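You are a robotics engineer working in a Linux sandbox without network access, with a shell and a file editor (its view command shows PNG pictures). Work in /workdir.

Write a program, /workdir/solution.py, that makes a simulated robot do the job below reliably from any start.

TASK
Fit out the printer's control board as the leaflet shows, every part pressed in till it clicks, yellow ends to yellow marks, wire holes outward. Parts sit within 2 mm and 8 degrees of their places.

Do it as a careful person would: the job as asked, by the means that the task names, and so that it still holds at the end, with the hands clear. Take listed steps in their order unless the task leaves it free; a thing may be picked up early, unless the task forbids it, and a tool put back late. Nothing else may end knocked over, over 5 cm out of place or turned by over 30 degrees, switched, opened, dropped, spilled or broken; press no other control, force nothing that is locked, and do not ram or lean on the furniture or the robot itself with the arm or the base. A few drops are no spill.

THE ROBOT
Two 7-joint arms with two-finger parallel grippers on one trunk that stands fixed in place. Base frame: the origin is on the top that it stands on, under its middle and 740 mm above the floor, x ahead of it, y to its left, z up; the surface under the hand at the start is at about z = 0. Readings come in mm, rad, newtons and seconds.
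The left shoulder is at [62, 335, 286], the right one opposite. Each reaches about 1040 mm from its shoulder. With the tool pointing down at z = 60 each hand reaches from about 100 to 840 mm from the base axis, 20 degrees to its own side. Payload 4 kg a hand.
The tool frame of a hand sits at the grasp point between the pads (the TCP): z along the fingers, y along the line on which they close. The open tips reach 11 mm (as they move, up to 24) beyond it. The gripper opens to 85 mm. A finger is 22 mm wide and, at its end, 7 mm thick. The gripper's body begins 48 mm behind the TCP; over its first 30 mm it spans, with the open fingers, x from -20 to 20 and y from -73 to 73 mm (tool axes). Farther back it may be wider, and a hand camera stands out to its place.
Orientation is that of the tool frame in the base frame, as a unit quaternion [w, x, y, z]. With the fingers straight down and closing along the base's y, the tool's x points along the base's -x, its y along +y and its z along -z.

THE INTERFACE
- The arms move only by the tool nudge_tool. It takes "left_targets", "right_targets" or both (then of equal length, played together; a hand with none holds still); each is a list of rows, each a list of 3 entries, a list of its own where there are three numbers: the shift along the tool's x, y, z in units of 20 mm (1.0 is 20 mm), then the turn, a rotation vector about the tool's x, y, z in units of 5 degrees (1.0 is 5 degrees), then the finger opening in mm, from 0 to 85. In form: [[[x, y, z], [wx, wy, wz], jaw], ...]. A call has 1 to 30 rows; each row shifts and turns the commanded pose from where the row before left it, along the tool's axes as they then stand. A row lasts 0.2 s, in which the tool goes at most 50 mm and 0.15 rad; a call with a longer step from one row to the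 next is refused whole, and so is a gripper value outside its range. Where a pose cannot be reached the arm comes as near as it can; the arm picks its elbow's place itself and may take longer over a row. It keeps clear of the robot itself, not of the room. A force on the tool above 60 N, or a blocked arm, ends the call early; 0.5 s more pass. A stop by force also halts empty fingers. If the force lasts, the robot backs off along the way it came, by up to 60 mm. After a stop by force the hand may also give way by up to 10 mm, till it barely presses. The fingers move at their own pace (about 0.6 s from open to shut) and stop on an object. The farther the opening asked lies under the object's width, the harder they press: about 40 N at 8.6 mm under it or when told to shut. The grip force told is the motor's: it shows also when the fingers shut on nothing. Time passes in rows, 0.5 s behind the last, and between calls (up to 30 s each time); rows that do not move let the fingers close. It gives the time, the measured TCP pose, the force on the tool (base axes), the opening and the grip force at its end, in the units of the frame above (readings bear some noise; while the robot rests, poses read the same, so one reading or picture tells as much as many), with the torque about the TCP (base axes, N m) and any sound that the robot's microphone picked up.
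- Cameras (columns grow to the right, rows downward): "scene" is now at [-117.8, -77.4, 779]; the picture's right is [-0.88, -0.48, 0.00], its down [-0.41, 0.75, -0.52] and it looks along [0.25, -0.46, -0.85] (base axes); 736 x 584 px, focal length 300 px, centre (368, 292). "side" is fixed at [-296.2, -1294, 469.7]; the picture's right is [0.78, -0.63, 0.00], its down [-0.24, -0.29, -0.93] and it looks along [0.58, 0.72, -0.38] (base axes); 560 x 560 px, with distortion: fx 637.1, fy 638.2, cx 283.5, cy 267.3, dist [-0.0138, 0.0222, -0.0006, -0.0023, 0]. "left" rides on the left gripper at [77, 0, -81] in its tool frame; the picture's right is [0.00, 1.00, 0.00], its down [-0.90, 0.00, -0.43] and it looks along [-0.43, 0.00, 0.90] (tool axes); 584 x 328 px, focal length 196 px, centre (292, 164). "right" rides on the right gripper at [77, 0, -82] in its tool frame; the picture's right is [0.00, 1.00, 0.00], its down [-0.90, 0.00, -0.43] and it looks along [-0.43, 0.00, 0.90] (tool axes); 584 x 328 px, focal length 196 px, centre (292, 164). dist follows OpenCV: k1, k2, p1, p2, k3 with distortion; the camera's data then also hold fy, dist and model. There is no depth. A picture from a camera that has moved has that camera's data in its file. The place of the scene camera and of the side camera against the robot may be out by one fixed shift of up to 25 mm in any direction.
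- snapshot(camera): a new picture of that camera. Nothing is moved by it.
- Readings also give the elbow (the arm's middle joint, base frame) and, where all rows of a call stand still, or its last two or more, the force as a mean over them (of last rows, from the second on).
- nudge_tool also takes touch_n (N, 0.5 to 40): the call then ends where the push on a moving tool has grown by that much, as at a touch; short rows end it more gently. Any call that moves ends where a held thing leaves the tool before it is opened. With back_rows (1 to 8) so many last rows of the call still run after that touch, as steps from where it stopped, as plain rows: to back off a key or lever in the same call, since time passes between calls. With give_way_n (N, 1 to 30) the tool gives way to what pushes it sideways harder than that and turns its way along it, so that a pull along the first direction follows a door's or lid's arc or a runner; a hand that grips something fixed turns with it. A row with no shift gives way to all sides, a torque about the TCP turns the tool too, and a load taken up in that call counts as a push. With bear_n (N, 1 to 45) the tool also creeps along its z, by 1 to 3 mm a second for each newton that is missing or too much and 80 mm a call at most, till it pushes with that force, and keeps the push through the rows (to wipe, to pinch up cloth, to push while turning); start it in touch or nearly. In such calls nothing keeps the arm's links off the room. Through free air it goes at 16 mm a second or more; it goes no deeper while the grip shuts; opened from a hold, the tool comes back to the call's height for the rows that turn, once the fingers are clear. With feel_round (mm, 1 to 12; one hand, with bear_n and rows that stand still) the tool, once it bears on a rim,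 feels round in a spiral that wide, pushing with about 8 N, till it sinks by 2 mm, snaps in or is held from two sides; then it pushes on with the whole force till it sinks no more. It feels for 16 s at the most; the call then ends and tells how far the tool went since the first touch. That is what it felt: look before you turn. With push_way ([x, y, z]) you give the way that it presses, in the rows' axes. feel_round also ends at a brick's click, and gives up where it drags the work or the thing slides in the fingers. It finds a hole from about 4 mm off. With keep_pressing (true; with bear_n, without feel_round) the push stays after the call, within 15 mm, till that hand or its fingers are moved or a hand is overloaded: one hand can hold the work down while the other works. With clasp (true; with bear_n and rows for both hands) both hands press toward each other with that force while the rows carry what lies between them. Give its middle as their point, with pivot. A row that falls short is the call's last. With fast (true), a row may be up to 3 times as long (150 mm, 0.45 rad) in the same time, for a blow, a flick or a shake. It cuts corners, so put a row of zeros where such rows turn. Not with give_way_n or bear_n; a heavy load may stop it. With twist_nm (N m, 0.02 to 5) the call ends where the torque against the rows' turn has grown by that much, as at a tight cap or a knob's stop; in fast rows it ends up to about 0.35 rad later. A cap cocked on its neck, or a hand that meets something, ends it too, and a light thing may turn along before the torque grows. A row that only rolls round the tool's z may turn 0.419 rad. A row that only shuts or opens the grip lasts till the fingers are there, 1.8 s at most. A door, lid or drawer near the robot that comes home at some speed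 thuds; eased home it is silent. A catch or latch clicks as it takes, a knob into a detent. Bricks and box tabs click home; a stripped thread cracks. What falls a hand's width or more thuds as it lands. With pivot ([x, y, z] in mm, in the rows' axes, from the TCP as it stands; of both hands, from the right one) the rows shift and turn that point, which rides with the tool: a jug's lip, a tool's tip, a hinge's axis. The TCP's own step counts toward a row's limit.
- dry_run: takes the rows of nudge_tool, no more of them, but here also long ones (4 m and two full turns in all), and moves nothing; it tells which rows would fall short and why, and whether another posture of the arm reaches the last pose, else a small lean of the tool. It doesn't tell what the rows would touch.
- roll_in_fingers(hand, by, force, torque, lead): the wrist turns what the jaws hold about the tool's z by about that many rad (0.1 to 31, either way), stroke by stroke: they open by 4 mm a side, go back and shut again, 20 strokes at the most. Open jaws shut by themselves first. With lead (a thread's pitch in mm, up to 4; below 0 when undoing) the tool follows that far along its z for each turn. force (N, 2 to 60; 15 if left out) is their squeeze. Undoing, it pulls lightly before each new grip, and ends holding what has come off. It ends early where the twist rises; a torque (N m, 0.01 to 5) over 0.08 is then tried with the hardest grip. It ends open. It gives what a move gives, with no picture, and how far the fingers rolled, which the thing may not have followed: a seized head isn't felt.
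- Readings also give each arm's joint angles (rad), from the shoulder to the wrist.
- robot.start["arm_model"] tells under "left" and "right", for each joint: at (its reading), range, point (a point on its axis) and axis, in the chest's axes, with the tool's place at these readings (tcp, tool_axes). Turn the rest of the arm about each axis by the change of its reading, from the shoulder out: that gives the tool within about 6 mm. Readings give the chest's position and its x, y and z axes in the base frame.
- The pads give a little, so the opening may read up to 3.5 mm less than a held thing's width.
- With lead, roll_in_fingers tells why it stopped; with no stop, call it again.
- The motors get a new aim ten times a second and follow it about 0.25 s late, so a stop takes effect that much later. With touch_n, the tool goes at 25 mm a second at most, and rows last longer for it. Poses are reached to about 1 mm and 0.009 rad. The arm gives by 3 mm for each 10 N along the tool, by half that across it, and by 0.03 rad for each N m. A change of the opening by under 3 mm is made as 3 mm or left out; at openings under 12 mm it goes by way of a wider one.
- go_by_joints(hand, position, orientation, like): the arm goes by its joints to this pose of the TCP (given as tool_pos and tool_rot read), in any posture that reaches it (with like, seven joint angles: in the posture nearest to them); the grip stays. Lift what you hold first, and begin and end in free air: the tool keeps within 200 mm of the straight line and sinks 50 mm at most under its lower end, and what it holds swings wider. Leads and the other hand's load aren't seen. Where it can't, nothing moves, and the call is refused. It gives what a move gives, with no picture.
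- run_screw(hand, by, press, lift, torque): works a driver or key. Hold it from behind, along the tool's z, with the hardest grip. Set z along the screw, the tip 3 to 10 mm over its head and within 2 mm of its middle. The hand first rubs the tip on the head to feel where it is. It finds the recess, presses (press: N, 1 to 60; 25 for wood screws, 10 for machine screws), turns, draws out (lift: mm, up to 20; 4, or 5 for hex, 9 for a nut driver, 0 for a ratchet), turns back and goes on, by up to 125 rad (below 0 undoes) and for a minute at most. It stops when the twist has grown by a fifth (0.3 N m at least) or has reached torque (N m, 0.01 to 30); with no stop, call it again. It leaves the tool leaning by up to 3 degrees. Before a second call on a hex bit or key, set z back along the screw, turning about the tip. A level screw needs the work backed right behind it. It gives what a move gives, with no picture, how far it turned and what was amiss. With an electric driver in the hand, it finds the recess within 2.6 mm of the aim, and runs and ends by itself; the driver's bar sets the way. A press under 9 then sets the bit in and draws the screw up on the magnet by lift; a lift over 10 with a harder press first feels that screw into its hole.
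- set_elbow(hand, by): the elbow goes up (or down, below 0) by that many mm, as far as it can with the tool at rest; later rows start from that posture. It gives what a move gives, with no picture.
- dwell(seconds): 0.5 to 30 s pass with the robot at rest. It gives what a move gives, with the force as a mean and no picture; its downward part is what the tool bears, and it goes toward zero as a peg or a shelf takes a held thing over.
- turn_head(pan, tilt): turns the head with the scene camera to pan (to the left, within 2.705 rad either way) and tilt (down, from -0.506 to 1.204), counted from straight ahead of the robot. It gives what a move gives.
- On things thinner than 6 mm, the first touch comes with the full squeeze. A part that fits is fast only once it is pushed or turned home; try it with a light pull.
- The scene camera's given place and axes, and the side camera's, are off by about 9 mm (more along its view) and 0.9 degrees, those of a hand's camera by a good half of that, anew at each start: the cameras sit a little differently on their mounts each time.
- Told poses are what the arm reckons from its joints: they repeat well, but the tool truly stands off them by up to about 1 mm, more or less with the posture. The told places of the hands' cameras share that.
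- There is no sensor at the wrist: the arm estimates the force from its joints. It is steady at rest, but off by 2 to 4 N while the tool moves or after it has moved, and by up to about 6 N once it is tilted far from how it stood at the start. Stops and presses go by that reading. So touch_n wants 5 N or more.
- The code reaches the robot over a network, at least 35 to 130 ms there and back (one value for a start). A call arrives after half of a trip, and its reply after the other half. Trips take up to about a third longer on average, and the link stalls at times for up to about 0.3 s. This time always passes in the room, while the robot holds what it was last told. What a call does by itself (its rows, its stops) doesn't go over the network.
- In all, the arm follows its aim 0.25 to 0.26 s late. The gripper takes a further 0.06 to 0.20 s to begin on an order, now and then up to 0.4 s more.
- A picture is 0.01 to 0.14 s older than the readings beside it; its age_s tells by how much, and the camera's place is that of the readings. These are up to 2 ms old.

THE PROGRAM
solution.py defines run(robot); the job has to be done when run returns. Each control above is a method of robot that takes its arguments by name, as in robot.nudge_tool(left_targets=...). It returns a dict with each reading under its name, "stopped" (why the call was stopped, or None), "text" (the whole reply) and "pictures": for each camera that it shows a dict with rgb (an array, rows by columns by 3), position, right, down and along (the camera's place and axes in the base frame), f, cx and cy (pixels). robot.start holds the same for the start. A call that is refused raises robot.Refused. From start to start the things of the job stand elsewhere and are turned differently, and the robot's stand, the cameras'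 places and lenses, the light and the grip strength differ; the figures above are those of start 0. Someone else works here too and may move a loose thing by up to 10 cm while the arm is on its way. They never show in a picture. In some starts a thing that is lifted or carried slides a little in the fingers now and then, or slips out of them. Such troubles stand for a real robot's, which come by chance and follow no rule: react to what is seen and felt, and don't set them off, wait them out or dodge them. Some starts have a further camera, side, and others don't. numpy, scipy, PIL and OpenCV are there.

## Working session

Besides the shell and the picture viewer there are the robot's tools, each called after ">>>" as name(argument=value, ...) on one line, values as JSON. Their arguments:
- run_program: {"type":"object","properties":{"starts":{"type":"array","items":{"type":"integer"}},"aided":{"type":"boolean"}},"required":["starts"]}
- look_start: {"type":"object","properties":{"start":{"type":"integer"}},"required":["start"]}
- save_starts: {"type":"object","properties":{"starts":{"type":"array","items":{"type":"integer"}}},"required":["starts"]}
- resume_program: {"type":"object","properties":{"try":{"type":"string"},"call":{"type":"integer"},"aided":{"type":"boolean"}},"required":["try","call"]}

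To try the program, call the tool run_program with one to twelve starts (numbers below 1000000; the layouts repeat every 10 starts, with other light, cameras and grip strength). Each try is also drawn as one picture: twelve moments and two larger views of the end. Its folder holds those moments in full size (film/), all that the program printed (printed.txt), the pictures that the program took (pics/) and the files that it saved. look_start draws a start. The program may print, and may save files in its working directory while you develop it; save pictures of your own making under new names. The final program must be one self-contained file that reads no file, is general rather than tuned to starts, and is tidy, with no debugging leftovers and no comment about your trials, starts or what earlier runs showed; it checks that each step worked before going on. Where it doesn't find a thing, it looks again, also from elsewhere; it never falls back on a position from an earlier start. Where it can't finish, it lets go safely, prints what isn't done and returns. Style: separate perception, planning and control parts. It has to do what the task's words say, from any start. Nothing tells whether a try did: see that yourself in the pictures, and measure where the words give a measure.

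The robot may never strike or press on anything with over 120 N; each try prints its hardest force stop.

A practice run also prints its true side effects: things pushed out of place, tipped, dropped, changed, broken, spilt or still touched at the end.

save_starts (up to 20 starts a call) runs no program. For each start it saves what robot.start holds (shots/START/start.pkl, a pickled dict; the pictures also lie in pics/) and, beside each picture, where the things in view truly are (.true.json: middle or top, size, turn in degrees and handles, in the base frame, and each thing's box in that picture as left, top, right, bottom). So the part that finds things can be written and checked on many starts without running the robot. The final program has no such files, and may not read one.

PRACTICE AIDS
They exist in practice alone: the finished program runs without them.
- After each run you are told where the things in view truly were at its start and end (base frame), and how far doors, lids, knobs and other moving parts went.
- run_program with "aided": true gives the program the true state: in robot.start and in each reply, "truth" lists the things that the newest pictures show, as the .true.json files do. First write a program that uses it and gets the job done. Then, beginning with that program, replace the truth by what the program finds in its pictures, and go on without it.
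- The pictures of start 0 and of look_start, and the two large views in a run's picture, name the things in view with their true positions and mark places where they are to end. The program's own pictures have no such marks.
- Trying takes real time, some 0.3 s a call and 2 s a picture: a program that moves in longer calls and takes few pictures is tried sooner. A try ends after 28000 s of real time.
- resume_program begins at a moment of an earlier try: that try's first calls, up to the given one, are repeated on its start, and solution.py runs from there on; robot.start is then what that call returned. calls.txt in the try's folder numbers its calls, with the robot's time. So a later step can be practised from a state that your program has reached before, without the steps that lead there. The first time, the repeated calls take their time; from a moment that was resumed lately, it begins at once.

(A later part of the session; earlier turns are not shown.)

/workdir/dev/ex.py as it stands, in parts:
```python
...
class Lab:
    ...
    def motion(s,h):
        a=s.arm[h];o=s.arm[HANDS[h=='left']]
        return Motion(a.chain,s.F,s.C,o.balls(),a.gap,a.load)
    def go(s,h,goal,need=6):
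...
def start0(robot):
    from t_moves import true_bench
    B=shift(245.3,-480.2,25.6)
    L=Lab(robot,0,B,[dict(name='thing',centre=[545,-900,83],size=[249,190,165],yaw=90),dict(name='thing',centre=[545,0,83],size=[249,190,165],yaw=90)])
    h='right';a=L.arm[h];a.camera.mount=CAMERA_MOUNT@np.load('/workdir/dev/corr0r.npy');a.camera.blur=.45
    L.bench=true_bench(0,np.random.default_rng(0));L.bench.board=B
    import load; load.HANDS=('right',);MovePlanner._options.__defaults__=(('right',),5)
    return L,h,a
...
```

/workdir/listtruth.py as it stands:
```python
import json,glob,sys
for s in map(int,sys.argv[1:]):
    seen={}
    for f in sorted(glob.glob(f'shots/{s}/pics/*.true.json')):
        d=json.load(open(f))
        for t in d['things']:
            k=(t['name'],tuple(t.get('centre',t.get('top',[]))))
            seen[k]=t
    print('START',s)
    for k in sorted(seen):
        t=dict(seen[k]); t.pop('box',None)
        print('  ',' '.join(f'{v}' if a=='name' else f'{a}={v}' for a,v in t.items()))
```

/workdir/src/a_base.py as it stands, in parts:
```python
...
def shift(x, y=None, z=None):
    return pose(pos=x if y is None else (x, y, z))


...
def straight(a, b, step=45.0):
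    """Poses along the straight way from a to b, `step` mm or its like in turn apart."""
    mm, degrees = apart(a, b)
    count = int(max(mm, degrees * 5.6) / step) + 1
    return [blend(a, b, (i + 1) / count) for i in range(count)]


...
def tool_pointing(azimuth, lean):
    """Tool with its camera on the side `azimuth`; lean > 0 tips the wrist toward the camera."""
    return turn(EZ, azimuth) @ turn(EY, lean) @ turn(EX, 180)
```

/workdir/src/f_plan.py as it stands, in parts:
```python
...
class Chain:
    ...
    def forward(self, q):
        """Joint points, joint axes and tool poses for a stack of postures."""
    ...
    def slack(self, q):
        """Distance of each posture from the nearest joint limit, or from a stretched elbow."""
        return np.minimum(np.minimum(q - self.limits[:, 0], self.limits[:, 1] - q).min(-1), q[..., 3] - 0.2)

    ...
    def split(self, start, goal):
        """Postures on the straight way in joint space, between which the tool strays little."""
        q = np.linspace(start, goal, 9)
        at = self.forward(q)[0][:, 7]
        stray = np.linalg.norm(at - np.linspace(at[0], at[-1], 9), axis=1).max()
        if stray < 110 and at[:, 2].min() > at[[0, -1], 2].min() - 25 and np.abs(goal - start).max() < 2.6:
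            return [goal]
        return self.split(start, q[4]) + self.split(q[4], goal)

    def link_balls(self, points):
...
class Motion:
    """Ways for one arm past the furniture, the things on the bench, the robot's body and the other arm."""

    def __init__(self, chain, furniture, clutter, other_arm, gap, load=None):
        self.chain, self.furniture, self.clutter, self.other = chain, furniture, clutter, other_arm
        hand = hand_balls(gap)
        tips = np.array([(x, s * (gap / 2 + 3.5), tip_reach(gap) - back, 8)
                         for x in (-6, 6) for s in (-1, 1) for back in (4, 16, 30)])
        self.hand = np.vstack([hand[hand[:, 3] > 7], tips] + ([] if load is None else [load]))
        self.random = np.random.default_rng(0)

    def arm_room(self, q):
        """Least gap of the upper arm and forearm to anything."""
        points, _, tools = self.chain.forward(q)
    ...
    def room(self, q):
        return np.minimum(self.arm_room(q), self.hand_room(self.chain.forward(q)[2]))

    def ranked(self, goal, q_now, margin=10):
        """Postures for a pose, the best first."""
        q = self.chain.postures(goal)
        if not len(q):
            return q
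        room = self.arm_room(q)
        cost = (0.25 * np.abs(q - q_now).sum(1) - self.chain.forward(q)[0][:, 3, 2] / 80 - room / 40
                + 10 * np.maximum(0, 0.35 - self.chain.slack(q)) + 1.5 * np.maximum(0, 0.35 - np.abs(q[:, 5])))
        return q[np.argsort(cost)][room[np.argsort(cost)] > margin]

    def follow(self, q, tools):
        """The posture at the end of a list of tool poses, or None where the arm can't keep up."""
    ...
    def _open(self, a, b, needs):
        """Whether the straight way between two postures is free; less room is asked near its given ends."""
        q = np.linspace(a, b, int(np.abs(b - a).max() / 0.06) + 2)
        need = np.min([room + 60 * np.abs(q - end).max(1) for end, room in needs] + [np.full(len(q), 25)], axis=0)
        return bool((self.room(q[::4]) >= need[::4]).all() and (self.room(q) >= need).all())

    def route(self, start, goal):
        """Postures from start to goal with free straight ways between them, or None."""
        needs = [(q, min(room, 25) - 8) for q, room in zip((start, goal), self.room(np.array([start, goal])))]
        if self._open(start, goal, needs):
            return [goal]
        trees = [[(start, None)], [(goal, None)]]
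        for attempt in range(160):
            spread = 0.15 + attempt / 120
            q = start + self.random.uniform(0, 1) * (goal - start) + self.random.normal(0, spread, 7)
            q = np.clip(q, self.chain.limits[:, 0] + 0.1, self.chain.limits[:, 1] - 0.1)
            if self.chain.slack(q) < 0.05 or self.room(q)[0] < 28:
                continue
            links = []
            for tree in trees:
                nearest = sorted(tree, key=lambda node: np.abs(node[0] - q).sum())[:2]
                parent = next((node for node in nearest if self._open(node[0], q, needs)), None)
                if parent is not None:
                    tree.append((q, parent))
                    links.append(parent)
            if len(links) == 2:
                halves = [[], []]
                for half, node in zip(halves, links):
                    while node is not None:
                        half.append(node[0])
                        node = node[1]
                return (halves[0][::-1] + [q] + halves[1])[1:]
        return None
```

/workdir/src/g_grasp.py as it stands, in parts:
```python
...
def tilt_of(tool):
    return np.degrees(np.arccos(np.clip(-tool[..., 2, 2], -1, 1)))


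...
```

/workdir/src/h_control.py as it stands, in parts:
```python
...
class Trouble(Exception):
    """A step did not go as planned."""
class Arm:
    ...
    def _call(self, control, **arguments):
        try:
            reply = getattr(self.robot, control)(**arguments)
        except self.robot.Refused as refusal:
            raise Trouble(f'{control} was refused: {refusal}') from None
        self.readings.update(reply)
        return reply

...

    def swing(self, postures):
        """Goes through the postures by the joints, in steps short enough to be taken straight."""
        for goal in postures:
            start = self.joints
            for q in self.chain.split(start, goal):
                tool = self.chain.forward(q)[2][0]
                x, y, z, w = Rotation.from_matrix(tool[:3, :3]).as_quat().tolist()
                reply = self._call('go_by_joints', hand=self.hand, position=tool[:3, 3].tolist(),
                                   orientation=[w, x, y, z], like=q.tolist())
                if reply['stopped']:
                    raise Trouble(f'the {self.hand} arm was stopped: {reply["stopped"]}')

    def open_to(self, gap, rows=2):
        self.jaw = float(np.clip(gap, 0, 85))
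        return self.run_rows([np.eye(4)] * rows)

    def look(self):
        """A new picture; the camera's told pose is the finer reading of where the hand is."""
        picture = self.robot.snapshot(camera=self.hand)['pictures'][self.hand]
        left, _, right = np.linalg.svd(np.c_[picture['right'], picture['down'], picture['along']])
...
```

```bash
cd /workdir; cat dev/ex.py solution.py dev/load.py
```

```text
"""experiment helpers on top of the real library"""
import sys; sys.path.insert(0,'/workdir/dev')
from load import *
TRUTH=pickle.load(open('/workdir/dev/truth.pkl','rb'))
def post():
    return Solids.block((-52,-52,0),(52,52,45))+Solids.block((-112,-36,74),(76,36,100))+Solids.block((-22,-22,0),(22,22,900))
def furn(s,extra=()):
    F=post()
    for t in TRUTH[s%10]+list(extra):
        at=shift(t['centre'][0],t['centre'][1],0)@turn(EZ,t['yaw']);a,b,c=np.array(t['size'])/(2,2,1)
        if t['name']=='thing': F+=Solids.block((-a,-b,0),(a,b,c),at)
        if t['name']=='leaflet':
            for k in range(12): F+=Solids.block((-a,-b+k*14,0),(a,b,(k+1)*c/12),at)
    return F
class Lab:
    def __init__(s,robot,start,board,extra=()):
        s.r=robot;s.rd=dict(robot.start)
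        if 'arm_model' not in robot.start: robot.start['arm_model']=pickle.load(open('/workdir/shots/0/start.pkl','rb'))['arm_model']
        s.arm={h:Arm(robot,s.rd,h) for h in HANDS};s.F=furn(start,extra);s.board=board;s.n=0
        s.C=Solids.block((-75,-110,-26),(75,110,10),board)
        for t in TRUTH[start%10]:
            at=shift(t['centre'][0],t['centre'][1],0)@turn(EZ,t['yaw']);a,b,c=np.array(t['size'])/(2,2,1)
            if t['name'] in('parts holder','scrap tray'): s.C+=Solids.block((-a,-b,0),(a,b,c),at)
            elif t['name']=='fan bridge': s.C+=Solids.block((-a,-22,0),(a,22,40),at)
            elif t['name'] not in('thing','leaflet'): s.C+=Solids.block((-14,-14,0),(14,14,t['foot_top_z'][1]),at)
    def motion(s,h):
        a=s.arm[h];o=s.arm[HANDS[h=='left']]
        return Motion(a.chain,s.F,s.C,o.balls(),a.gap,a.load)
    def go(s,h,goal,need=6):
        a=s.arm[h];m=s.motion(h)
        if m.hand_room([goal],low=True)[0]<need: print('no room',goal[:3,3]);return False
        legs=m.plan(a.tool,a.joints,goal)
        if legs is None: print('no way',goal[:3,3]);return False
        for k,x in legs:
            if k=='swing':
                try: a.swing(x)
                except Trouble as e: print(e,goal[:3,3]);return False
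            else:
                r=a.line(x)
                if r['stopped']: raise Trouble(r['stopped'])
        e=apart(a.tool,goal)
        if e[0]>2: print('short',e,[k for k,_ in legs],a.joints)
        return e[0]<2
    def snap(s,h,tag):
        a=s.arm[h];v=a.look();s.n+=1
        pickle.dump((tag,{**v.__dict__,'rgb':v.rgb.astype('f2'),'free':None}),open(f'v{s.n:03d}.pkl','wb'));return v
    def around(s,h,target,tag,views):
        V=[]
        for az,lean,dist in views:
            if s.go(h,s.arm[h].camera.aimed(np.array(target,float),dist,az,lean)): V.append(s.snap(h,tag))
        return V
def log(a,tag=''):
    t=a.readings['text'];print(tag,'pos',a.tool[:3,3],'F',a.force,'M',a._reading('moment'),'gap',a.gap,a._reading('grip_force'),a.readings['stopped'],[l for l in t.split('\n') if 'sound' in l or 'click' in l or 'felt' in l or 'feel' in l],flush=True)
def views(run,tags=None):
    out=[]
    for f in sorted(glob.glob(f'/workdir/runs/{run}*/v*.pkl')):
        tag,d=pickle.load(open(f,'rb'))
        if tags is None or tag in tags.split(','):
            d['rgb']=d['rgb'].astype('f');v=View(**d);v.tag=tag;v.free=clear_of_gripper(v,3);out.append(v)
    return out
def rest(shape,R,xy):
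    T=pose(R);p=apply(T,shape.corners.reshape(-1,3));c=apply(T,shape.outline.mean(0))
    return shift(xy[0]-c[0],xy[1]-c[1],-p[:,2].min())@T
def locate(S,V,xy,Rs,step=30,r=19):
    W=[v.window(np.r_[xy,8]+r*(2*CORNER_BITS-1),0) for v in V];o=[]
    for R in Rs:
        for a in range(0,360,step):
            T=rest(S,(turn(EZ,a)@R)[:3,:3],xy)
            o.append((sum(Comparison(v,w,[(S,T)],1.5,1,true_colours=True).cost() for v,w in zip(V[:3],W)),T))
    o.sort(key=lambda o:o[0]);res=[]
    for _,T in o[:4]:
        T,_,c=fit_pose(S,T,V,[2.5,1.5,.7],true_colours=True,windows=W);res.append((sum(x.cost() for x in c),T))
    res.sort(key=lambda o:o[0]);T=fit_pose(S,res[0][1],V,[0])[0]
    print('located',[round(r[0]) for r in res],apply(T,S.outline.mean(0)),np.degrees(untwist(T)[3:]))
    return T
def pic(v): return (np.clip(v.rgb/2.2,0,1)**.8*255).astype('u1')[...,::-1]
def _logged(f):
    def g(self,control,**kw):
        fh=open('mycalls.txt','a');q0=self.joints;t0=time.time()
        try: r=f(self,control,**kw)
        except Trouble as e:
            print(control,self.hand,'REFUSED',e,'from',q0,self.tool[:3,3],{k:np.round(v,2) for k,v in kw.items() if 'targets' not in k and k!='hand'},file=fh);raise
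        print(control,self.hand,f'{time.time()-t0:.1f}s t={r["t"]}',self.tool[:3,3],'q',self.joints,'F',self.force,'gap',self.gap,r['stopped'],{k:np.round(v,2) if k!='hand' else v for k,v in kw.items() if k not in('hand','position','orientation') and 'targets' not in k},file=fh)
        return r
    return g
Arm._call=_logged(Arm._call)
def good_views(L,h,target,n=3,dist=115):
    a=L.arm[h];m=L.motion(h);C=[]
    for az in range(0,360,30):
        for lean in(20,5,-15,-35):
            t=a.camera.aimed(np.array(target,float),dist+(15 if lean<0 else 0),az,lean)
            if m.hand_room([t],low=True)[0]>8 and len(m.ranked(t,a.joints)): C.append(t)
    out=[];d=lambda t:unit((t@a.camera.mount)[:3,3]-target)
    C.sort(key=lambda t:apart(t,a.tool)[1])
    while C and len(out)<n:
        t=max(C,key=lambda t:min([np.linalg.norm(d(t)-d(o)) for o in out]+[.9])-apart(t,out[-1] if out else a.tool)[1]/400);out.append(t)
    return out
def see(L,h,kind,xy,tag,n=3):
    V=[L.snap(h,tag) for t in good_views(L,h,np.r_[xy,8],n) if L.go(h,t)]
    return locate(kind.shape,V,xy,[pose(r[:3,:3]) for r in kind.rests])
def snd(r): return {k:v for k,v in r.items() if k not in('pictures','text','truth','t','stopped','stops so far') and not k.startswith(('left','right','chest','head'))}
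def pick(L,h,kind,m,tag):
    a=L.arm[h];g=m.grasp;P=m.start
    T=P@g.tool;print(tag,'grasp',kind.handles.index(g.handle),m.cost,np.array(g.margins),tilt_of(T),tilt_of(m.end@g.tool),'cam z',(T@CAMERA_MOUNT)[2,3])
    a.open_to(g.handle.width+12,3)
    if not L.go(h,hover_over(T),-50): raise Trouble('hover')
    v=L.snap(h,tag+'_hover');P2=fit_pose(kind.shape,P,[v],[1,0],prior=held_near(P,(1,1,.3),(1,1,2)))[0];print('hover fix',P2[:3,3]-P[:3,3]);P=P2;T=P@g.tool
    a.line(shift(0,0,3)@T@shift(0,0,-10));a.line(T,8);log(a,'at grasp');print(a.tool[:3,3]-T[:3,3]);v=L.snap(h,tag+'_at')
    held=inverse(v.tool)@P;held[1,3]-=apply(held,g.handle.middle)[1]
    a.open_to(g.handle.width-10,3);log(a,'closed')
    a.line(shift(0,0,60)@a.tool,20);L.snap(h,tag+'_lift')
    a.load=placed(kind.balls(),held);a.width=g.handle.width
    return held
def part_at(a,held,goal): return untwist(inverse(goal)@a.tool@held)*np.r_[1,1,1,57.3,57.3,57.3]
def probe(L,h,kind,held,goal,offs,tag):
    a=L.arm[h];tool=lambda x,y,z:goal@shift(x,y,kind.travel+z)@inverse(held)
    for x,y in offs:
        a.line(tool(x,y,1.5),10);a.settle_at(tool(x,y,1.5),.3);f0=a.force;p0=part_at(a,held,goal)[:2]
        r=a.run_rows([inverse(a.tool)@shift(0,0,-1.4)@a.tool]*4);print(tag,'probe',(x,y),p0,'->',part_at(a,held,goal)[:3]-(0,0,kind.travel),'F',a.force-f0,a.readings['stopped'] or '',snd(r) or '',flush=True)
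        a.run_rows([inverse(a.tool)@shift(0,0,2.8)@a.tool]*2)
def push(L,h,kind,held,goal,tag):
    a=L.arm[h];top=goal@shift(0,0,kind.travel+1)@inverse(held);a.line(top,10);a.settle_at(top);f0=a.force
    for i in range(14):
        r=a.run_rows([inverse(a.tool)@shift(0,0,-1.5)@a.tool])
        print(tag,'push',i,part_at(a,held,goal),'F',a.force-f0,snd(r) or '',flush=True)
        if snd(r) or (a.force-f0)[2]>30 or r['stopped']: print(r['text'][-300:]);break
    L.snap(h,tag+'_in');a.open_to(a.width+5,3);a.load=None
    a.line(shift(0,0,35)@a.tool@shift(0,0,-15),10);L.snap(h,tag+'_done')
def start0(robot):
    from t_moves import true_bench
    B=shift(245.3,-480.2,25.6)
    L=Lab(robot,0,B,[dict(name='thing',centre=[545,-900,83],size=[249,190,165],yaw=90),dict(name='thing',centre=[545,0,83],size=[249,190,165],yaw=90)])
    h='right';a=L.arm[h];a.camera.mount=CAMERA_MOUNT@np.load('/workdir/dev/corr0r.npy');a.camera.blur=.45
    L.bench=true_bench(0,np.random.default_rng(0));L.bench.board=B
    import load; load.HANDS=('right',);MovePlanner._options.__defaults__=(('right',),5)
    return L,h,a
def fit_part(L,h,seat,xy,tag,offs=()):
    a=L.arm[h];kind=seat.kind;part=min(L.bench.parts,key=lambda p:np.linalg.norm(p.centre[:2]-xy));part.kind=kind
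    for n in range(3):
        a.open_to(85,3)
        if kind is BRIDGE:
            V=[L.snap(h,tag) for t in good_views(L,h,np.r_[xy,25],3,170) if L.go(h,t)]
            part.pose=min([fit_pose(kind.shape,T,V,[4,2,1,0])[::2] for T in(part.pose,shift(part.centre)@turn(EZ,180)@shift(-part.centre)@part.pose)],key=lambda r:sum(c.cost() for c in r[1]))[0]
        else: part.pose=see(L,h,kind,xy,tag)
        m=MovePlanner(L.bench,{k:L.motion(k) for k in HANDS},part,seat).next_move()
        if m is None: print('no move',tag);return
        held=pick(L,h,kind,m,tag);goal=m.end
        if m.seat: break
        if not L.go(h,shift(0,0,30)@goal@inverse(held),-50): raise Trouble('no way')
        a.line(shift(0,0,.3)@goal@inverse(held),8);log(a,'down');a.open_to(a.width+10,3);a.load=None;a.line(hover_over(a.tool),12);L.snap(h,tag+'_down')
        part.pose=goal;xy=part.centre[:2];L.C=L.bench.clutter()
    if not L.go(h,shift(0,0,kind.travel+25)@goal@inverse(held),-50): raise Trouble('no way')
    v=L.snap(h,tag+'_above');B=fit_pose(BOARD,L.board,[v],[1,0],prior=held_near(L.board,1,.1))[0];print('board',untwist(inverse(L.board)@B)*np.r_[1,1,1,57,57,57])
    a.line(shift(0,0,kind.travel+5)@goal@inverse(held));v=L.snap(h,tag+'_near');B=fit_pose(BOARD,B,[v],[1,0],prior=held_near(L.board,1,.1))[0];print('board',untwist(inverse(L.board)@B)*np.r_[1,1,1,57,57,57])
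    pickle.dump((held,goal,part.pose,B),open(tag+'.pkl','wb'))
    goal=B@inverse(L.board)@goal
    probe(L,h,kind,held,goal,offs,tag);a.line(shift(0,0,kind.travel+5)@goal@inverse(held));L.snap(h,tag+'_near2');push(L,h,kind,held,goal,tag)
    part.pose=goal;part.seat=seat
import sys; sys.path.insert(0,'/workdir/dev')
from ex import *
def run(robot):
    L,h,a=start0(robot);S=leaflet_seats()
    L.go('left',shift(300,330,350)@tool_pointing(180,0))
    offs=[(0,0),(.8,0),(-.8,0),(0,.8),(0,-.8),(1.6,0),(-1.6,0),(0,1.6),(0,-1.6)]
    for x in[(S[4],(333,-113),'extr'),(S[5],(181,-902),'fuse'),(S[9],(45,-510),'radio'),(S[14],(383,-822),'bridge')]:
        fit_part(L,h,*x,offs)
    print('.\n'*700)
import os
os.environ["OMP_NUM_THREADS"]=os.environ["OPENBLAS_NUM_THREADS"]="1"
"""executes the src files in one namespace (development)"""
import glob,pickle,os,time
def _load(g,upto='z'):
    for f in sorted(glob.glob('/workdir/src/*.py')):
        if os.path.basename(f)[0]<=upto: exec(compile(open(f).read(),f,'exec'),g)
_load(globals())
np.set_printoptions(precision=2,suppress=True,linewidth=170)
_a=np.radians(25.5)
NOM=pose(np.array([[0,1,0],[-np.cos(_a),0,-np.sin(_a)],[-np.sin(_a),0,np.cos(_a)]]).T,(77,0,-81.5))
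def shots(run,tags=None):
    D=[pickle.load(open(f,'rb')) for f in sorted(glob.glob(f'/workdir/runs/{run}*/shot*.pkl'))]
    return [d for d in D if tags is None or d['tag'] in tags.split(',')]
def told(d):
    u,_,v=np.linalg.svd(np.c_[d['right'],d['down'],d['along']]); return pose(u@v,d['position'])
def mkview(d,corr=np.eye(4),blur=.6,grey=None):
    rgb=d['rgb'].astype('f')
    if grey is None:
        hsv=cv2.cvtColor(d['rgb'],cv2.COLOR_RGB2HSV)[:190]; m=(hsv[...,1]<45)&(hsv[...,2]>60)&(hsv[...,2]<170)
        grey=np.median(rgb[:190][m],0)
    free=np.ones(rgb.shape[:2],'f');free[190:]=0
    T=told(d)
    return View(rgb/np.float32(grey),T@corr,d['f'],np.array([d['cx']-.5,d['cy']-.5]),blur,T@inverse(NOM),d['state'][d['hand']+'_finger_gap'],d['hand'],free)
def show(cs,out,scale=4,cols=2,size=None):
    ims=[]
    for c in cs:
        im=np.hstack([c.image,c.drawn,1+c.left*c.trust[...,None]*1.5]);s=scale if size is None else size/c.image.shape[0]
        ims.append(cv2.resize((np.clip(im/2.2,0,1)**.8*255).astype('u1')[...,::-1],None,fx=s,fy=s,interpolation=cv2.INTER_CUBIC))
    tile(ims,out,cols)
def tile(ims,out,cols):
    h=max(i.shape[0] for i in ims);w=max(i.shape[1] for i in ims);rows=(len(ims)+cols-1)//cols
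    M=np.zeros((rows*h,cols*w,3),np.uint8)
    for k,i in enumerate(ims): M[k//cols*h:k//cols*h+i.shape[0],k%cols*w:k%cols*w+i.shape[1]]=i
    cv2.imwrite('/workdir/pics/'+out,M)
```

```bash
cd /workdir; ls runs; cat runs/013*/mycalls.txt | cut -c1-260 | tail -20; cat runs/013*/printed.txt | grep -v '^\.$' | tail; cat dev/t_moves.py; python3 listtruth.py 0
```

```text
002_start1
003_start0
004_start0
005_start0
005_start1
005_start2
005_start3
005_start4
005_start5
005_start6
005_start7
005_start8
005_start9
006_start0
007_start0
008_start0
009_start0
010_start0
011_start0
012_start0
013_start0
go_by_joints right 1.3s t=37.6 [393.8 169.6 259.3] q [ 0.51  0.41 -0.43  1.9  -0.86  0.17 -0.34] F [ 0.  -0.3  1.5] gap 85.0 None {'like': array([ 0.52,  0.4 , -0.41,  1.9 , -0.86,  0.17, -0.35])}
go_by_joints right 2.2s t=41.2 [ 310.9 -151.2  109.4] q [ 0.7   0.53 -0.04  1.94  0.15  1.    0.21] F [-0.8 -0.9  0.5] gap 85.0 None {'like': array([ 0.72,  0.53, -0.01,  1.95,  0.13,  1.  ,  0.23])}
nudge_tool right 0.5s t=42.2 [ 311.1 -150.8   49.1] q [ 0.71  0.67 -0.03  1.98  0.17  0.83  0.18] F [ 0.  -2.   0.9] gap 85.0 None {}
nudge_tool right 0.8s t=43.2 [ 310.2 -151.   109.7] q [ 0.69  0.53 -0.04  1.95  0.15  1.    0.21] F [-1.  -0.5 -1. ] gap 85.0 None {}
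go_by_joints right 2.2s t=46.6 [295.4 -91.2 109.3] q [ 0.55  0.48  0.04  2.05 -0.43  0.84 -0.7 ] F [-1.   0.3  0.4] gap 85.0 None {'like': array([ 0.55,  0.48,  0.05,  2.05, -0.43,  0.84, -0.7 ])}
nudge_tool right 0.7s t=47.6 [294.1 -90.2  49.4] q [ 0.51  0.63 -0.01  2.09 -0.5   0.67 -0.6 ] F [-0.1 -1.1  1.7] gap 85.0 None {}
nudge_tool right 3.3s t=53.6 [294.3 -90.2  49.9] q [ 0.51  0.63 -0.01  2.09 -0.5   0.67 -0.61] F [ 0.1 -0.7  1.3] gap 24.5 None {}
nudge_tool right 0.9s t=54.6 [294.6 -90.2 119.9] q [ 0.54  0.46  0.04  2.04 -0.42  0.87 -0.71] F [1.  0.  0.3] gap 24.5 None {}
go_by_joints right 2.1s t=57.8 [142.8   0.6 234.3] q [ 1.09  0.56  0.14  1.58 -0.4   1.63 -1.59] F [ 0.4 -1.1  0.2] gap 24.5 None {'like': array([ 1.09,  0.56,  0.15,  1.58, -0.41,  1.64, -1.59])}
go_by_joints right 2.2s t=61.2 [331.8 -73.6 176.6] q [ 1.2   0.81  0.18  1.45  0.34  1.61 -2.51] F [-1.8 -1.8 -0.5] gap 24.5 None {'like': array([ 1.2 ,  0.81,  0.18,  1.45,  0.34,  1.62, -2.51])}
go_by_joints right 1.5s t=63.1 [326.6 -61.9 109.7] q [ 1.45  1.23  0.59  1.23  0.15  1.76 -2.43] F [-2.2 -3.7 -0.5] gap 24.5 None {'like': array([ 1.44,  1.23,  0.59,  1.23,  0.16,  1.76, -2.44])}
nudge_tool right 0.8s t=64.3 [326.7 -63.   39.6] q [ 1.43  1.36  0.57  1.18  0.1   1.7  -2.48] F [-2.  -3.5  1.5] gap 24.5 None {}
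nudge_tool right 0.5s t=65.1 [328.3 -77.1  27.1] q [ 1.42  1.38  0.57  1.21  0.09  1.66 -2.49] F [-1.6 -1.2  0.5] gap 24.5 None {}
nudge_tool right 0.5s t=66.0 [328.7 -87.3  19.8] q [ 1.42  1.38  0.57  1.24  0.09  1.62 -2.49] F [-1.3 -2.1  0.3] gap 24.5 None {}
nudge_tool right 1.2s t=67.5 [329.1 -86.8  20.2] q [ 1.42  1.38  0.57  1.24  0.09  1.63 -2.49] F [-2.6 -1.4  0.5] gap 13.3 None {}
nudge_tool right 1.5s t=68.6 [329.  -86.5  80.4] q [ 1.44  1.27  0.6   1.3   0.13  1.67 -2.45] F [-2.5 -2.  -1.5] gap 13.3 None {}
nudge_tool right 0.9s t=69.5 [329.4 -86.5 120.4] q [ 1.45  1.19  0.62  1.32  0.16  1.71 -2.42] F [-2.1 -2.9 -1.5] gap 13.3 None {}
go_by_joints right 3.2s t=72.7 [419.1 -48.  293. ] q [ 1.14  0.22  0.75  1.77 -0.45  1.01 -2.23] F [-0.2 -0.1  0.2] gap 13.3 None {'like': array([ 1.14,  0.22,  0.76,  1.77, -0.45,  1.01, -2.23])}
go_by_joints right 2.8s t=75.2 [ 625.1 -173.3  420.3] q [ 0.52  0.1   0.42  1.81 -0.8   0.42 -2.23] F [-1.9 -0.7  0. ] gap 13.3 None {'like': array([ 0.53,  0.1 ,  0.43,  1.82, -0.8 ,  0.42, -2.23])}
go_by_joints right REFUSED go_by_joints was refused: it found no way there; nothing moved from [ 0.52  0.1   0.42  1.81 -0.8   0.42 -2.23] [ 625.1 -173.3  420.3] {'position': array([ 638.22, -486.56,  558.75]), 'orientation': array([ 0.63,  0.21,  0.75, -0.05]
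  File "<frozen runpy>", line 88, in _run_code
  File "solution.py", line 8, in run
    fit_part(L,h,*x,offs)
    ~~~~~~~~^^^^^^^^^^^^^
  File "/workdir/dev/ex.py", line 149, in fit_part
    if not L.go(h,shift(0,0,30)@goal@inverse(held),-50): raise Trouble('no way')
                                                         ^^^^^^^^^^^^^^^^^^^^^^^
load.Trouble: no way
from ex import *
KN={'stepper driver':STEPPER,'extruder driver':EXTRUDER,'plug-in relay':RELAY,'radio module':RADIO,'narrow terminal block':NARROW,'wide terminal block':WIDE,'fan bridge':BRIDGE}
def true_bench(s,rng):
    T=TRUTH[s%10];hs=[t['centre'] for t in T if t['name']=='parts holder'];m=np.median(hs,0) if s%10!=9 else np.array([220,-180,0])
    B=shift(m[0]+25.5,m[1],25.5) if s%10!=0 else shift(245.5,-480,25.5)
    b=Bench(furn(s,[dict(name='thing',centre=[545,-900,83],size=[249,190,165],yaw=90),dict(name='thing',centre=[545,0,83],size=[249,190,165],yaw=90)] if s%10==0 else []),Solids.block((-75,-110,-26),(75,110,-17),B),B)
    fuses=[FUSE_10,FUSE_15,FUSE_20]
    for t in T:
        at=shift(t['centre'][0],t['centre'][1],0)@turn(EZ,t['yaw']);x,y,z=np.array(t['size'])/(2,2,1)
        if t['name'] in('parts holder','scrap tray'): b.fixtures+=Solids.block((-x,-y,0),(x,y,z),at)
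        elif t['name'] not in('thing','leaflet'):
            k=KN.get(t['name']) or fuses.pop()
            rs=sorted(k.rests,key=lambda r:abs(np.degrees(np.arccos(r[2,2].clip(-1,1)))-t['tilt'])+abs(apply(r,k.hull)[:,2].max()-t['foot_top_z'][1]+t['foot_top_z'][0])+rng.random())
            yaw=rng.uniform(0,360)
            if k is BRIDGE:
                y=rs[0][:2,1];yaw=t['yaw']-np.degrees(np.arctan2(y[1],y[0]))+180*rng.integers(2)
            b.parts.append(Part(k,shift(t['centre'][0],t['centre'][1],max(0,t['foot_top_z'][0]))@turn(EZ,yaw)@rs[0],doubt=1.5))
    b.spots=np.array([(x,y) for x in range(0,480,25) for y in range(-950,400,25) if np.hypot(x-60,abs(y)-330)>100])
    return b
if __name__=='__main__':
  st=pickle.load(open('/workdir/shots/0/start.pkl','rb'))
  ch={h:Chain(st['arm_model'][h],np.array(st['chest position'])) for h in HANDS}
  for s in map(int,sys.argv[1:]):
    rng=np.random.default_rng(s);b=true_bench(s,rng)
    M={h:Motion(ch[h],b.furniture,b.clutter(),ch[HANDS[h=='left']].column,40) for h in HANDS}
    for seat in leaflet_seats():
        p=next(p for p in b.parts if p.kind is seat.kind and not p.seat);txt=f'{s} {seat.label:8s} {p.centre.round()} up{p.pose[2,:3].round(1)}';t=time.time()
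        for n in range(5):
            m=MovePlanner(b,M,p,seat).next_move()
            if m is None: txt+=' NONE';break
            txt+=f' | {m.hand[0]} h{p.kind.handles.index(m.grasp.handle)} {tilt_of(m.start@m.grasp.tool):.0f}>{tilt_of(m.end@m.grasp.tool):.0f} c{m.cost:.1f}'+('' if m.seat else f' @{m.end[:2,3].round()}');p.pose=m.end
            if m.seat: break
        p.seat=seat;p.pose=b.board@seat.pose
        print(txt,f'{time.time()-t:.1f}s',flush=True)
START 0
   blade fuse centre=[181.0, -902.0, 3.0] size=[6.0, 19.0, 20.0] yaw=-89.0 tilt=87 foot_top_z=[-1.0, 6.0]
   blade fuse centre=[358.0, -499.0, 3.0] size=[6.0, 19.0, 20.0] yaw=-17.0 tilt=87 foot_top_z=[-1.0, 6.0]
   blade fuse centre=[375.0, -690.0, 3.0] size=[6.0, 19.0, 20.0] yaw=108.0 tilt=87 foot_top_z=[-1.0, 6.0]
   extruder driver centre=[333.0, -113.0, 7.0] size=[15.0, 20.0, 22.0] yaw=-85.0 tilt=100 foot_top_z=[-2.0, 17.0]
   fan bridge centre=[383.0, -822.0, 16.0] size=[176.0, 32.0, 39.0] yaw=-95.0 tilt=90 foot_top_z=[0.0, 32.0]
   narrow terminal block centre=[114.0, -608.0, 6.0] size=[12.0, 14.0, 22.0] yaw=147.0 tilt=90 foot_top_z=[0.0, 12.0]
   narrow terminal block centre=[346.0, -608.0, 6.0] size=[12.0, 14.0, 22.0] yaw=30.0 tilt=90 foot_top_z=[0.0, 12.0]
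   parts holder centre=[220.0, -720.0, 7.0] size=[180.0, 96.0, 13.0] yaw=-90.0 tilt=0 foot_top_z=[0.0, 13.0]
   plug-in relay centre=[92.0, -133.0, 8.0] size=[16.0, 19.0, 22.0] yaw=-164.0 tilt=90 foot_top_z=[0.0, 16.0]
   radio module centre=[45.0, -510.0, 8.0] size=[25.0, 26.0, 16.0] yaw=140.0 tilt=0 foot_top_z=[0.0, 16.0]
   stepper driver centre=[322.0, -328.0, 11.0] size=[15.0, 20.0, 22.0] yaw=50.0 tilt=180 foot_top_z=[0.0, 22.0]
   stepper driver centre=[408.0, -408.0, 11.0] size=[15.0, 20.0, 22.0] yaw=83.0 tilt=180 foot_top_z=[0.0, 22.0]
   stepper driver centre=[417.0, -192.0, 7.0] size=[15.0, 20.0, 22.0] yaw=49.0 tilt=100 foot_top_z=[-2.0, 17.0]
   stepper driver centre=[424.0, -365.0, 7.0] size=[15.0, 20.0, 22.0] yaw=24.0 tilt=100 foot_top_z=[-2.0, 17.0]
   wide terminal block centre=[89.0, -889.0, 7.0] size=[22.0, 14.0, 22.0] yaw=110.0 tilt=90 foot_top_z=[0.0, 14.0]
   wide terminal block centre=[367.0, -305.0, 7.0] size=[22.0, 14.0, 22.0] yaw=-101.0 tilt=90 foot_top_z=[0.0, 14.0]
```

```bash
cd /workdir; cp solution.py dev/exp_insert.py; cat > solution.py <<'EOF'
import sys; sys.path.insert(0,'/workdir/dev')
from ex import *
def gj(a,q,like=True):
    tool=a.chain.forward(q)[2][0];x,y,z,w=Rotation.from_matrix(tool[:3,:3]).as_quat().tolist();q0=a.joints;p0=a.tool[:3,3]
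    try:
        a._call('go_by_joints',hand=a.hand,position=tool[:3,3].tolist(),orientation=[w,x,y,z],**(dict(like=list(map(float,q))) if like else {}))
        return True
    except Trouble as e:
        print('REF',q0,p0.round(),'->',q,tool[:3,3].round(),str(e)[26:]);return False
def run(robot):
    L,h,a=start0(robot)
    L.go('left',shift(300,330,350)@tool_pointing(180,0))
    A=np.array([0.52,0.1,0.42,1.81,-0.8,0.42,-2.23]);B=np.array([-0.09,-0.01,0.1,1.86,-1.15,-0.17,-2.22])
    a.swing(L.motion(h).route(a.joints,A))
    for dq in([0]*7,[0,.2,0,0,0,0,0],[0,0,0,0,0,.5,0],[0,0,0,0,0,-.3,0],[0,-.2,0,0,0,0,0]):
        ok=gj(a,B+dq);print(dq,ok,a.joints-B-dq)
        if ok: gj(a,A)
    rng=np.random.default_rng(1);n=0;m=L.motion(h)
    while n<50:
        q=np.array([rng.uniform(-1.3,1),rng.uniform(-.2,1),rng.uniform(-.8,.8),rng.uniform(1,2.3),rng.uniform(-2,2),rng.uniform(-1,1.9),rng.uniform(-3,3)])
        if m.room(q)[0]<40 or tilt_of(a.chain.forward(q)[2][0])>80 or not m._open(a.joints,q,[]): continue
        for p in a.chain.split(a.joints,q):
            n+=1;q0=a.joints
            if not gj(a,p): break
            e=np.abs(a.joints-p).max()
            if e>.06 or q0[5]*p[5]<0 or q0[1]*p[1]<0: print('ok',q0[[1,5]],p[[1,5]],round(e,2))
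EOF
```

```text
(no output)
```

>>> run_program(starts=[0])

```text
start 0: the program ran to its end; ended at 288 s after 65 calls; force stops 0; side effects: none; picture: runs/014_start0/film.png
truly, at the start (base frame, mm): stepper driver middle [417.0, -192.0, 7.0], turned 49.0 degrees; stepper driver middle [424.0, -365.0, 7.0], turned 24.0 degrees; stepper driver middle [408.0, -408.0, 11.0], turned 83.0 degrees; stepper driver middle [322.0, -328.0, 11.0], turned 50.0 degrees; extruder driver middle [333.0, -113.0, 7.0], turned -85.0 degrees; blade fuse middle [375.0, -690.0, 3.0], turned 108.0 degrees; blade fuse middle [358.0, -499.0, 3.0], turned -17.0 degrees; blade fuse middle [181.0, -902.0, 3.0], turned -89.0 degrees; wide terminal block middle [367.0, -305.0, 7.0], turned -101.0 degrees; wide terminal block middle [89.0, -889.0, 7.0], turned 110.0 degrees; narrow terminal block middle [114.0, -608.0, 6.0], turned 147.0 degrees; narrow terminal block middle [346.0, -608.0, 6.0], turned 30.0 degrees; plug-in relay middle [92.0, -133.0, 8.0], turned -164.0 degrees; radio module middle [45.0, -510.0, 8.0], turned 140.0 degrees; fan bridge middle [383.0, -822.0, 16.0], turned -95.0 degrees; parts holder middle [220.0, -720.0, 7.0], turned -90.0 degrees
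truly, at the end (base frame, mm): stepper driver middle [417.0, -192.0, 7.0], turned 49.0 degrees; stepper driver middle [424.0, -365.0, 7.0], turned 24.0 degrees; stepper driver middle [408.0, -408.0, 11.0], turned 83.0 degrees; stepper driver middle [322.0, -328.0, 11.0], turned 50.0 degrees; extruder driver middle [333.0, -113.0, 7.0], turned -85.0 degrees; blade fuse middle [375.0, -690.0, 3.0], turned 108.0 degrees; blade fuse middle [358.0, -499.0, 3.0], turned -17.0 degrees; blade fuse middle [181.0, -902.0, 3.0], turned -89.0 degrees; wide terminal block middle [367.0, -305.0, 7.0], turned -101.0 degrees; wide terminal block middle [89.0, -889.0, 7.0], turned 110.0 degrees; narrow terminal block middle [114.0, -608.0, 6.0], turned 147.0 degrees; narrow terminal block middle [346.0, -608.0, 6.0], turned 30.0 degrees; plug-in relay middle [92.0, -133.0, 8.0], turned -164.0 degrees; radio module middle [45.0, -510.0, 8.0], turned 140.0 degrees; fan bridge middle [383.0, -822.0, 16.0], turned -95.0 degrees; broken fan middle [305.0, 300.0, 8.0], turned -102.0 degrees
[0, 0, 0, 0, 0, 0, 0] True [ 0.32 -0.01  0.31  0.01 -0.03  0.    0.04]
[0, 0.2, 0, 0, 0, 0, 0] True [ 0.02  0.    0.02 -0.   -0.02 -0.    0.01]
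[0, 0, 0, 0, 0, 0.5, 0] True [ 0.38 -0.01  0.37  0.01  0.02 -0.01 -0.01]
[0, 0, 0, 0, 0, -0.3, 0] True [ 0.29 -0.01  0.28  0.01  0.01 -0.    0.  ]
[0, -0.2, 0, 0, 0, 0, 0] True [ 0.04 -0.    0.03  0.    0.   -0.01  0.  ]
ok [0.1  0.41] [0.22 0.08] 0.07
ok [0.22 0.08] [ 0.34 -0.24] 0.02
ok [ 0.34 -0.23] [0.23 0.48] 0.01
ok [0.37 0.37] [ 0.62 -0.45] 0.06
ok [ 0.61 -0.42] [ 0.66 -0.1 ] 0.08
ok [ 0.67 -0.1 ] [0.72 0.22] 0.07
ok [0.71 0.21] [0.04 0.67] 0.07
ok [0.68 1.45] [-0.18  1.17] 0.0
ok [-0.18  1.17] [0.02 0.74] 0.06
ok [0.22 0.3 ] [ 0.61 -0.55] 0.04
ok [ 0.66 -0.48] [0.4  0.14] 0.06
ok [0.4  0.14] [0.15 0.76] 0.09
ok [0.3  0.81] [ 0.13 -0.18] 0.01
ok [ 0.12 -0.17] [0.04 0.33] 0.12
ok [0.04 0.32] [-0.05  0.82] 0.13
ok [-0.04  0.82] [0.08 0.49] 0.02
ok [0.08 0.49] [0.2  0.16] 0.1
ok [0.2  0.15] [ 0.45 -0.51] 0.03
ok [ 0.45 -0.52] [0.18 0.5 ] 0.09
ok [0.17 0.48] [-0.09  1.52] 0.01
ok [-0.09  1.52] [0.12 1.01] 0.01
ok [0.61 0.27] [ 0.75 -0.51] 0.02
ok [ 0.75 -0.52] [ 0.63 -0.28] 0.06
ok [ 0.52 -0.05] [0.4  0.11] 0.05
ok [0.39 0.1 ] [ 0.51 -0.11] 0.08
ok [ 0.64 -0.32] [0.67 0.23] 0.01
ok [0.38 0.11] [ 0.04 -0.53] 0.12
ok [ 0.04 -0.52] [ 0.09 -0.16] 0.09
ok [ 0.09 -0.16] [-0.01 -0.53] 0.16
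ok [ 0.   -0.54] [-0.1 -0.9] 0.04
```

```bash
cd /workdir; python3 - <<'EOF'
import re
p='src/f_plan.py';s=open(p).read()
s=s.replace("""        return self.split(start, q[4]) + self.split(q[4], goal)
""","""        via = max(q[[4, 3, 5]], key=lambda posture: min(self.bend(posture), 0.2))
        return self.split(start, via) + self.split(via, goal)

    @staticmethod
    def bend(q):
        \"\"\"How far shoulder and wrist are from straight, where a pose no longer tells the posture.\"\"\"
        return np.minimum(np.abs(q[..., 1]), np.abs(q[..., 5]))
""")
s=s.replace("""1.5 * np.maximum(0, 0.35 - np.abs(q[:, 5])))""","""4 * np.maximum(0, 0.35 - self.chain.bend(q)))""")
s=s.replace("""            q = start + self.random.uniform(0, 1) * (goal - start) + self.random.normal(0, spread, 7)
""","""            q = start + self.random.uniform(0, 1) * (goal - start) + self.random.normal(0, spread, 7)
            if attempt < 4:
                q = (start + goal) / 2 - (0, 0.12 * (attempt + 1), 0, 0, 0, 0, 0)
""")
s=s.replace("if self.chain.slack(q) < 0.05 or self.room(q)[0] < 28:","if self.chain.slack(q) < 0.05 or self.chain.bend(q) < 0.12 or self.room(q)[0] < 28:")
s=s.replace("self.random = np.random.default_rng(0)\n","")
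s=s.replace("""([] if load is None else [load]))
        
""","""([] if load is None else [load]))

""")
s=s.replace("""    \"\"\"Ways for one arm past the furniture, the things on the bench, the robot's body and the other arm.\"\"\"

""","""    \"\"\"Ways for one arm past the furniture, the things on the bench, the robot's body and the other arm.\"\"\"

    random = np.random.default_rng(0)

""")
open(p,'w').write(s)
p='src/h_control.py';s=open(p).read()
a=s.index("    def swing(");b=s.index("    def open_to(")
s=s[:a]+'''    def swing(self, postures):
        """Goes through the postures by the joints, in steps short enough to be taken straight."""
        for goal in postures:
            for q in self.chain.split(self.joints, goal):
                reply = self._go_by_joints(q)
                if reply['stopped'] or np.abs(self.joints - q).max() > 0.45:
                    raise Trouble(f'the {self.hand} arm did not get to its posture: {reply["stopped"]}')

    def _go_by_joints(self, q):
        """Where the robot refuses this, the tool is led along the same way row by row."""
        tools = self.chain.forward(np.linspace(self.joints, q, 9)[1:])[2]
        x, y, z, w = Rotation.from_matrix(tools[-1, :3, :3]).as_quat().tolist()
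        try:
            return self._call('go_by_joints', hand=self.hand, position=tools[-1, :3, 3].tolist(),
                              orientation=[w, x, y, z], like=q.tolist())
        except Trouble:
            return self.follow([tool for a, b in zip([self.tool, *tools], tools) for tool in straight(a, b)])

'''+s[b:]
open(p,'w').write(s)
EOF
sed -n 195,206p src/f_plan.py; cp dev/exp_insert.py solution.py
```

```text
        """Upper arm and forearm as balls, for a stack of joint points."""
        balls = [np.c_[points[:, a] + s * (points[:, b] - points[:, a]), np.full(len(points), r)]
                 for a, b, s, r in [(1, 3, s, 54) for s in (.25, .42, .6, .8)] + [(1, 3, 1, 66)]
                 + [(3, 5, s, 50) for s in (.2, .4, .6, .8)] + [(3, 5, 1, 58)]]
        return np.stack(balls, 1)


class Motion:
    """Ways for one arm past the furniture, the things on the bench, the robot's body and the other arm."""

    random = np.random.default_rng(0)
```

>>> run_program(starts=[0])

```text
start 0: the program ran to its end; ended at 573 s after 445 calls; force stops 0; side effects: none; picture: runs/015_start0/film.png
truly, at the start (base frame, mm): stepper driver middle [417.0, -192.0, 7.0], turned 49.0 degrees; stepper driver middle [424.0, -365.0, 7.0], turned 24.0 degrees; stepper driver middle [408.0, -408.0, 11.0], turned 83.0 degrees; stepper driver middle [322.0, -328.0, 11.0], turned 50.0 degrees; extruder driver middle [333.0, -113.0, 7.0], turned -85.0 degrees; blade fuse middle [375.0, -690.0, 3.0], turned 108.0 degrees; blade fuse middle [358.0, -499.0, 3.0], turned -17.0 degrees; blade fuse middle [181.0, -902.0, 3.0], turned -89.0 degrees; wide terminal block middle [367.0, -305.0, 7.0], turned -101.0 degrees; wide terminal block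 middle [89.0, -889.0, 7.0], turned 110.0 degrees; narrow terminal block middle [114.0, -608.0, 6.0], turned 147.0 degrees; narrow terminal block middle [346.0, -608.0, 6.0], turned 30.0 degrees; plug-in relay middle [92.0, -133.0, 8.0], turned -164.0 degrees; radio module middle [45.0, -510.0, 8.0], turned 140.0 degrees; fan bridge middle [383.0, -822.0, 16.0], turned -95.0 degrees; parts holder middle [220.0, -720.0, 7.0], turned -90.0 degrees
truly, at the end (base frame, mm): stepper driver middle [417.0, -192.0, 7.0], turned 49.0 degrees; stepper driver middle [424.0, -365.0, 7.0], turned 24.0 degrees; stepper driver middle [408.0, -408.0, 11.0], turned 83.0 degrees; stepper driver middle [322.0, -328.0, 11.0], turned 50.0 degrees; extruder driver middle [392.0, -124.0, 7.0], turned -84.0 degrees; blade fuse middle [375.0, -690.0, 3.0], turned 108.0 degrees; blade fuse middle [358.0, -499.0, 3.0], turned -17.0 degrees; blade fuse middle [241.0, -450.0, 38.0], turned -90.0 degrees; wide terminal block middle [367.0, -305.0, 7.0], turned -101.0 degrees; wide terminal block middle [89.0, -889.0, 7.0], turned 110.0 degrees; narrow terminal block middle [114.0, -608.0, 6.0], turned 147.0 degrees; narrow terminal block middle [347.0, -602.0, 6.0], turned 11.0 degrees; plug-in relay middle [92.0, -133.0, 8.0], turned -164.0 degrees; radio module middle [263.0, -545.0, 39.0], turned -89.0 degrees; fan bridge middle [322.0, -820.0, 16.0], turned 88.0 degrees; leaflet middle [549.0, -432.0, 133.0], turned -87.0 degrees
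bridge probe (0, -1.6) [-0.51 -1.03] -> [ 0.15 -1.62 -4.01] F [-0.6  1.3  0. ]  
bridge push 0 [ 0.51 -0.6   8.49 -0.23  0.06 -0.11] F [ 1.2 -0.9  1. ] 
bridge push 1 [ 0.73 -0.98  6.79 -0.31  0.14 -0.11] F [ 1.  -0.8  1.5] 
bridge push 2 [ 0.3  -0.81  5.29 -0.23  0.06 -0.11] F [ 1.3 -1.3  0.5] 
bridge push 3 [ 0.3  -0.82  4.19 -0.23  0.06 -0.11] F [ 0.6 -1.   1.6] 
bridge push 4 [ 0.49 -1.23  2.09 -0.23  0.06 -0.11] F [ 1.5 -0.3  1.1] 
bridge push 5 [ 0.69 -1.33  0.89 -0.23  0.06 -0.11] F [ 1.4 -0.6  1.3] 
bridge push 6 [ 0.42 -0.31 -0.61 -0.31  0.14 -0.11] F [ 1.2 -0.6  1.2] 
bridge push 7 [ 0.81 -1.02 -2.31 -0.31  0.14 -0.11] F [ 0.5 -1.2  0.9] 
bridge push 8 [ 0.78 -0.65 -3.71 -0.23  0.06 -0.11] F [ 0.6 -1.6  0.4] 
bridge push 9 [ 0.78 -0.76 -4.91 -0.23  0.06 -0.11] F [ 0.4 -1.7  0.4] 
bridge push 10 [ 0.38 -0.46 -6.11 -0.23  0.06 -0.11] F [ 0.3 -1.6  1.2] 
bridge push 11 [ 0.5  -1.14 -8.11 -0.31  0.14 -0.11] F [ 0.6 -2.1  0.5] 
bridge push 12 [ 0.47 -0.67 -9.61 -0.23  0.06 -0.11] F [-0.5 -2.3  0.6] 
bridge push 13 [  0.27  -0.68 -10.61  -0.23   0.06  -0.11] F [ 0.3 -1.9  0.2] 
.
.
.
.
.
.
.
.
.
.
.
.
.
.
.
.
.
.
.
.
.
.
.
.
.
.
.
.
.
.
.
.
.
.
.
.
.
.
.
.
.
.
.
.
.
.
.
.
.
.
.
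.
.
.
.
.
.
.
.
.
.
.
.
.
.
.
.
.
.
.
.
.
.
.
.
.
.
.
.
.
.
.
.
.
.
.
.
.
.
.
.
.
.
.
.
.
.
.
.
.
.
.
.
.
.
.
.
.
.
.
.
.
.
.
.
.
.
.
.
.
.
.
.
.
.
.
.
.
.
.
.
.
.
.
.
.
.
.
.
.
.
.
.
.
.
.
.
.
.
.
.
.
.
.
.
.
.
.
.
.
.
.
.
.
.
.
.
.
.
.
.
.
.
.
.
.
.
.
.
.
.
.
.
.
.
.
.
.
.
.
.
.
.
.
.
.
.
.
.
.
.
.
.
.
.
.
.
.
.
.
.
.
.
.
.
.
.
.
.
.
.
.
.
.
.
.
.
.
.
.
.
.
.
.
.
.
.
.
.
.
.
.
.
.
.
.
.
.
.
.
.
.
.
.
.
.
.
.
.
.
.
.
.
.
.
.
.
.
.
.
.
.
.
.
.
.
.
.
.
.
.
.
.
.
.
.
.
.
.
.
.
.
.
.
.
.
.
.
.
.
.
.
.
.
.
.
.
.
.
.
.
.
.
.
.
.
.
.
.
.
.
.
.
.
.
.
.
.
.
.
.
.
.
.
.
.
.
.
.
.
.
.
.
.
.
.
.
.
.
.
.
.
.
.
.
.
.
.
.
.
.
.
.
.
.
.
.
.
.
.
.
.
.
.
.
.
.
.
.
.
.
.
.
.
.
.
.
.
.
.
.
.
.
.
.
.
.
.
.
.
.
.
.
.
.
.
.
.
.
.
.
.
.
.
.
.
.
.
.
.
.
.
.
.
.
.
.
.
.
.
.
.
.
.
.
.
.
.
.
.
.
.
.
.
.
.
.
.
.
.
.
.
.
.
.
.
.
.
.
.
.
.
.
.
.
.
.
.
.
.
.
.
.
.
.
.
.
.
.
.
.
.
.
.
.
.
.
.
.
.
.
.
.
.
.
.
.
.
.
.
.
.
.
.
.
.
.
.
.
.
.
.
.
.
.
.
.
.
.
.
.
.
.
.
.
.
.
.
.
.
.
.
.
.
.
.
.
.
.
.
.
.
.
.
.
.
.
.
.
.
.
.
.
.
.
.
.
.
.
.
.
.
.
.
.
.
.
.
.
.
.
.
.
.
.
.
.
.
.
.
.
.
.
.
.
.
.
.
.
.
.
.
.
.
.
.
.
.
.
.
.
.
.
.
.
.
.
.
.
.
.
.
.
.
.
.
.
.
.
.
.
.
.
.
.
.
.
.
.
.
.
.
.
.
.
.
.
.
.
.
.
.
.
.
.
.
.
.
.
.
.
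.
.
.
.
.
.
.
.
.
.
.
.
.
.
.
.
.
.
.
.
.
.
.
.
.
.
.
.
.
.
.
.
.
.
.
.
.
.
.
.
.
.
.
.
.
.
.
.
.
```

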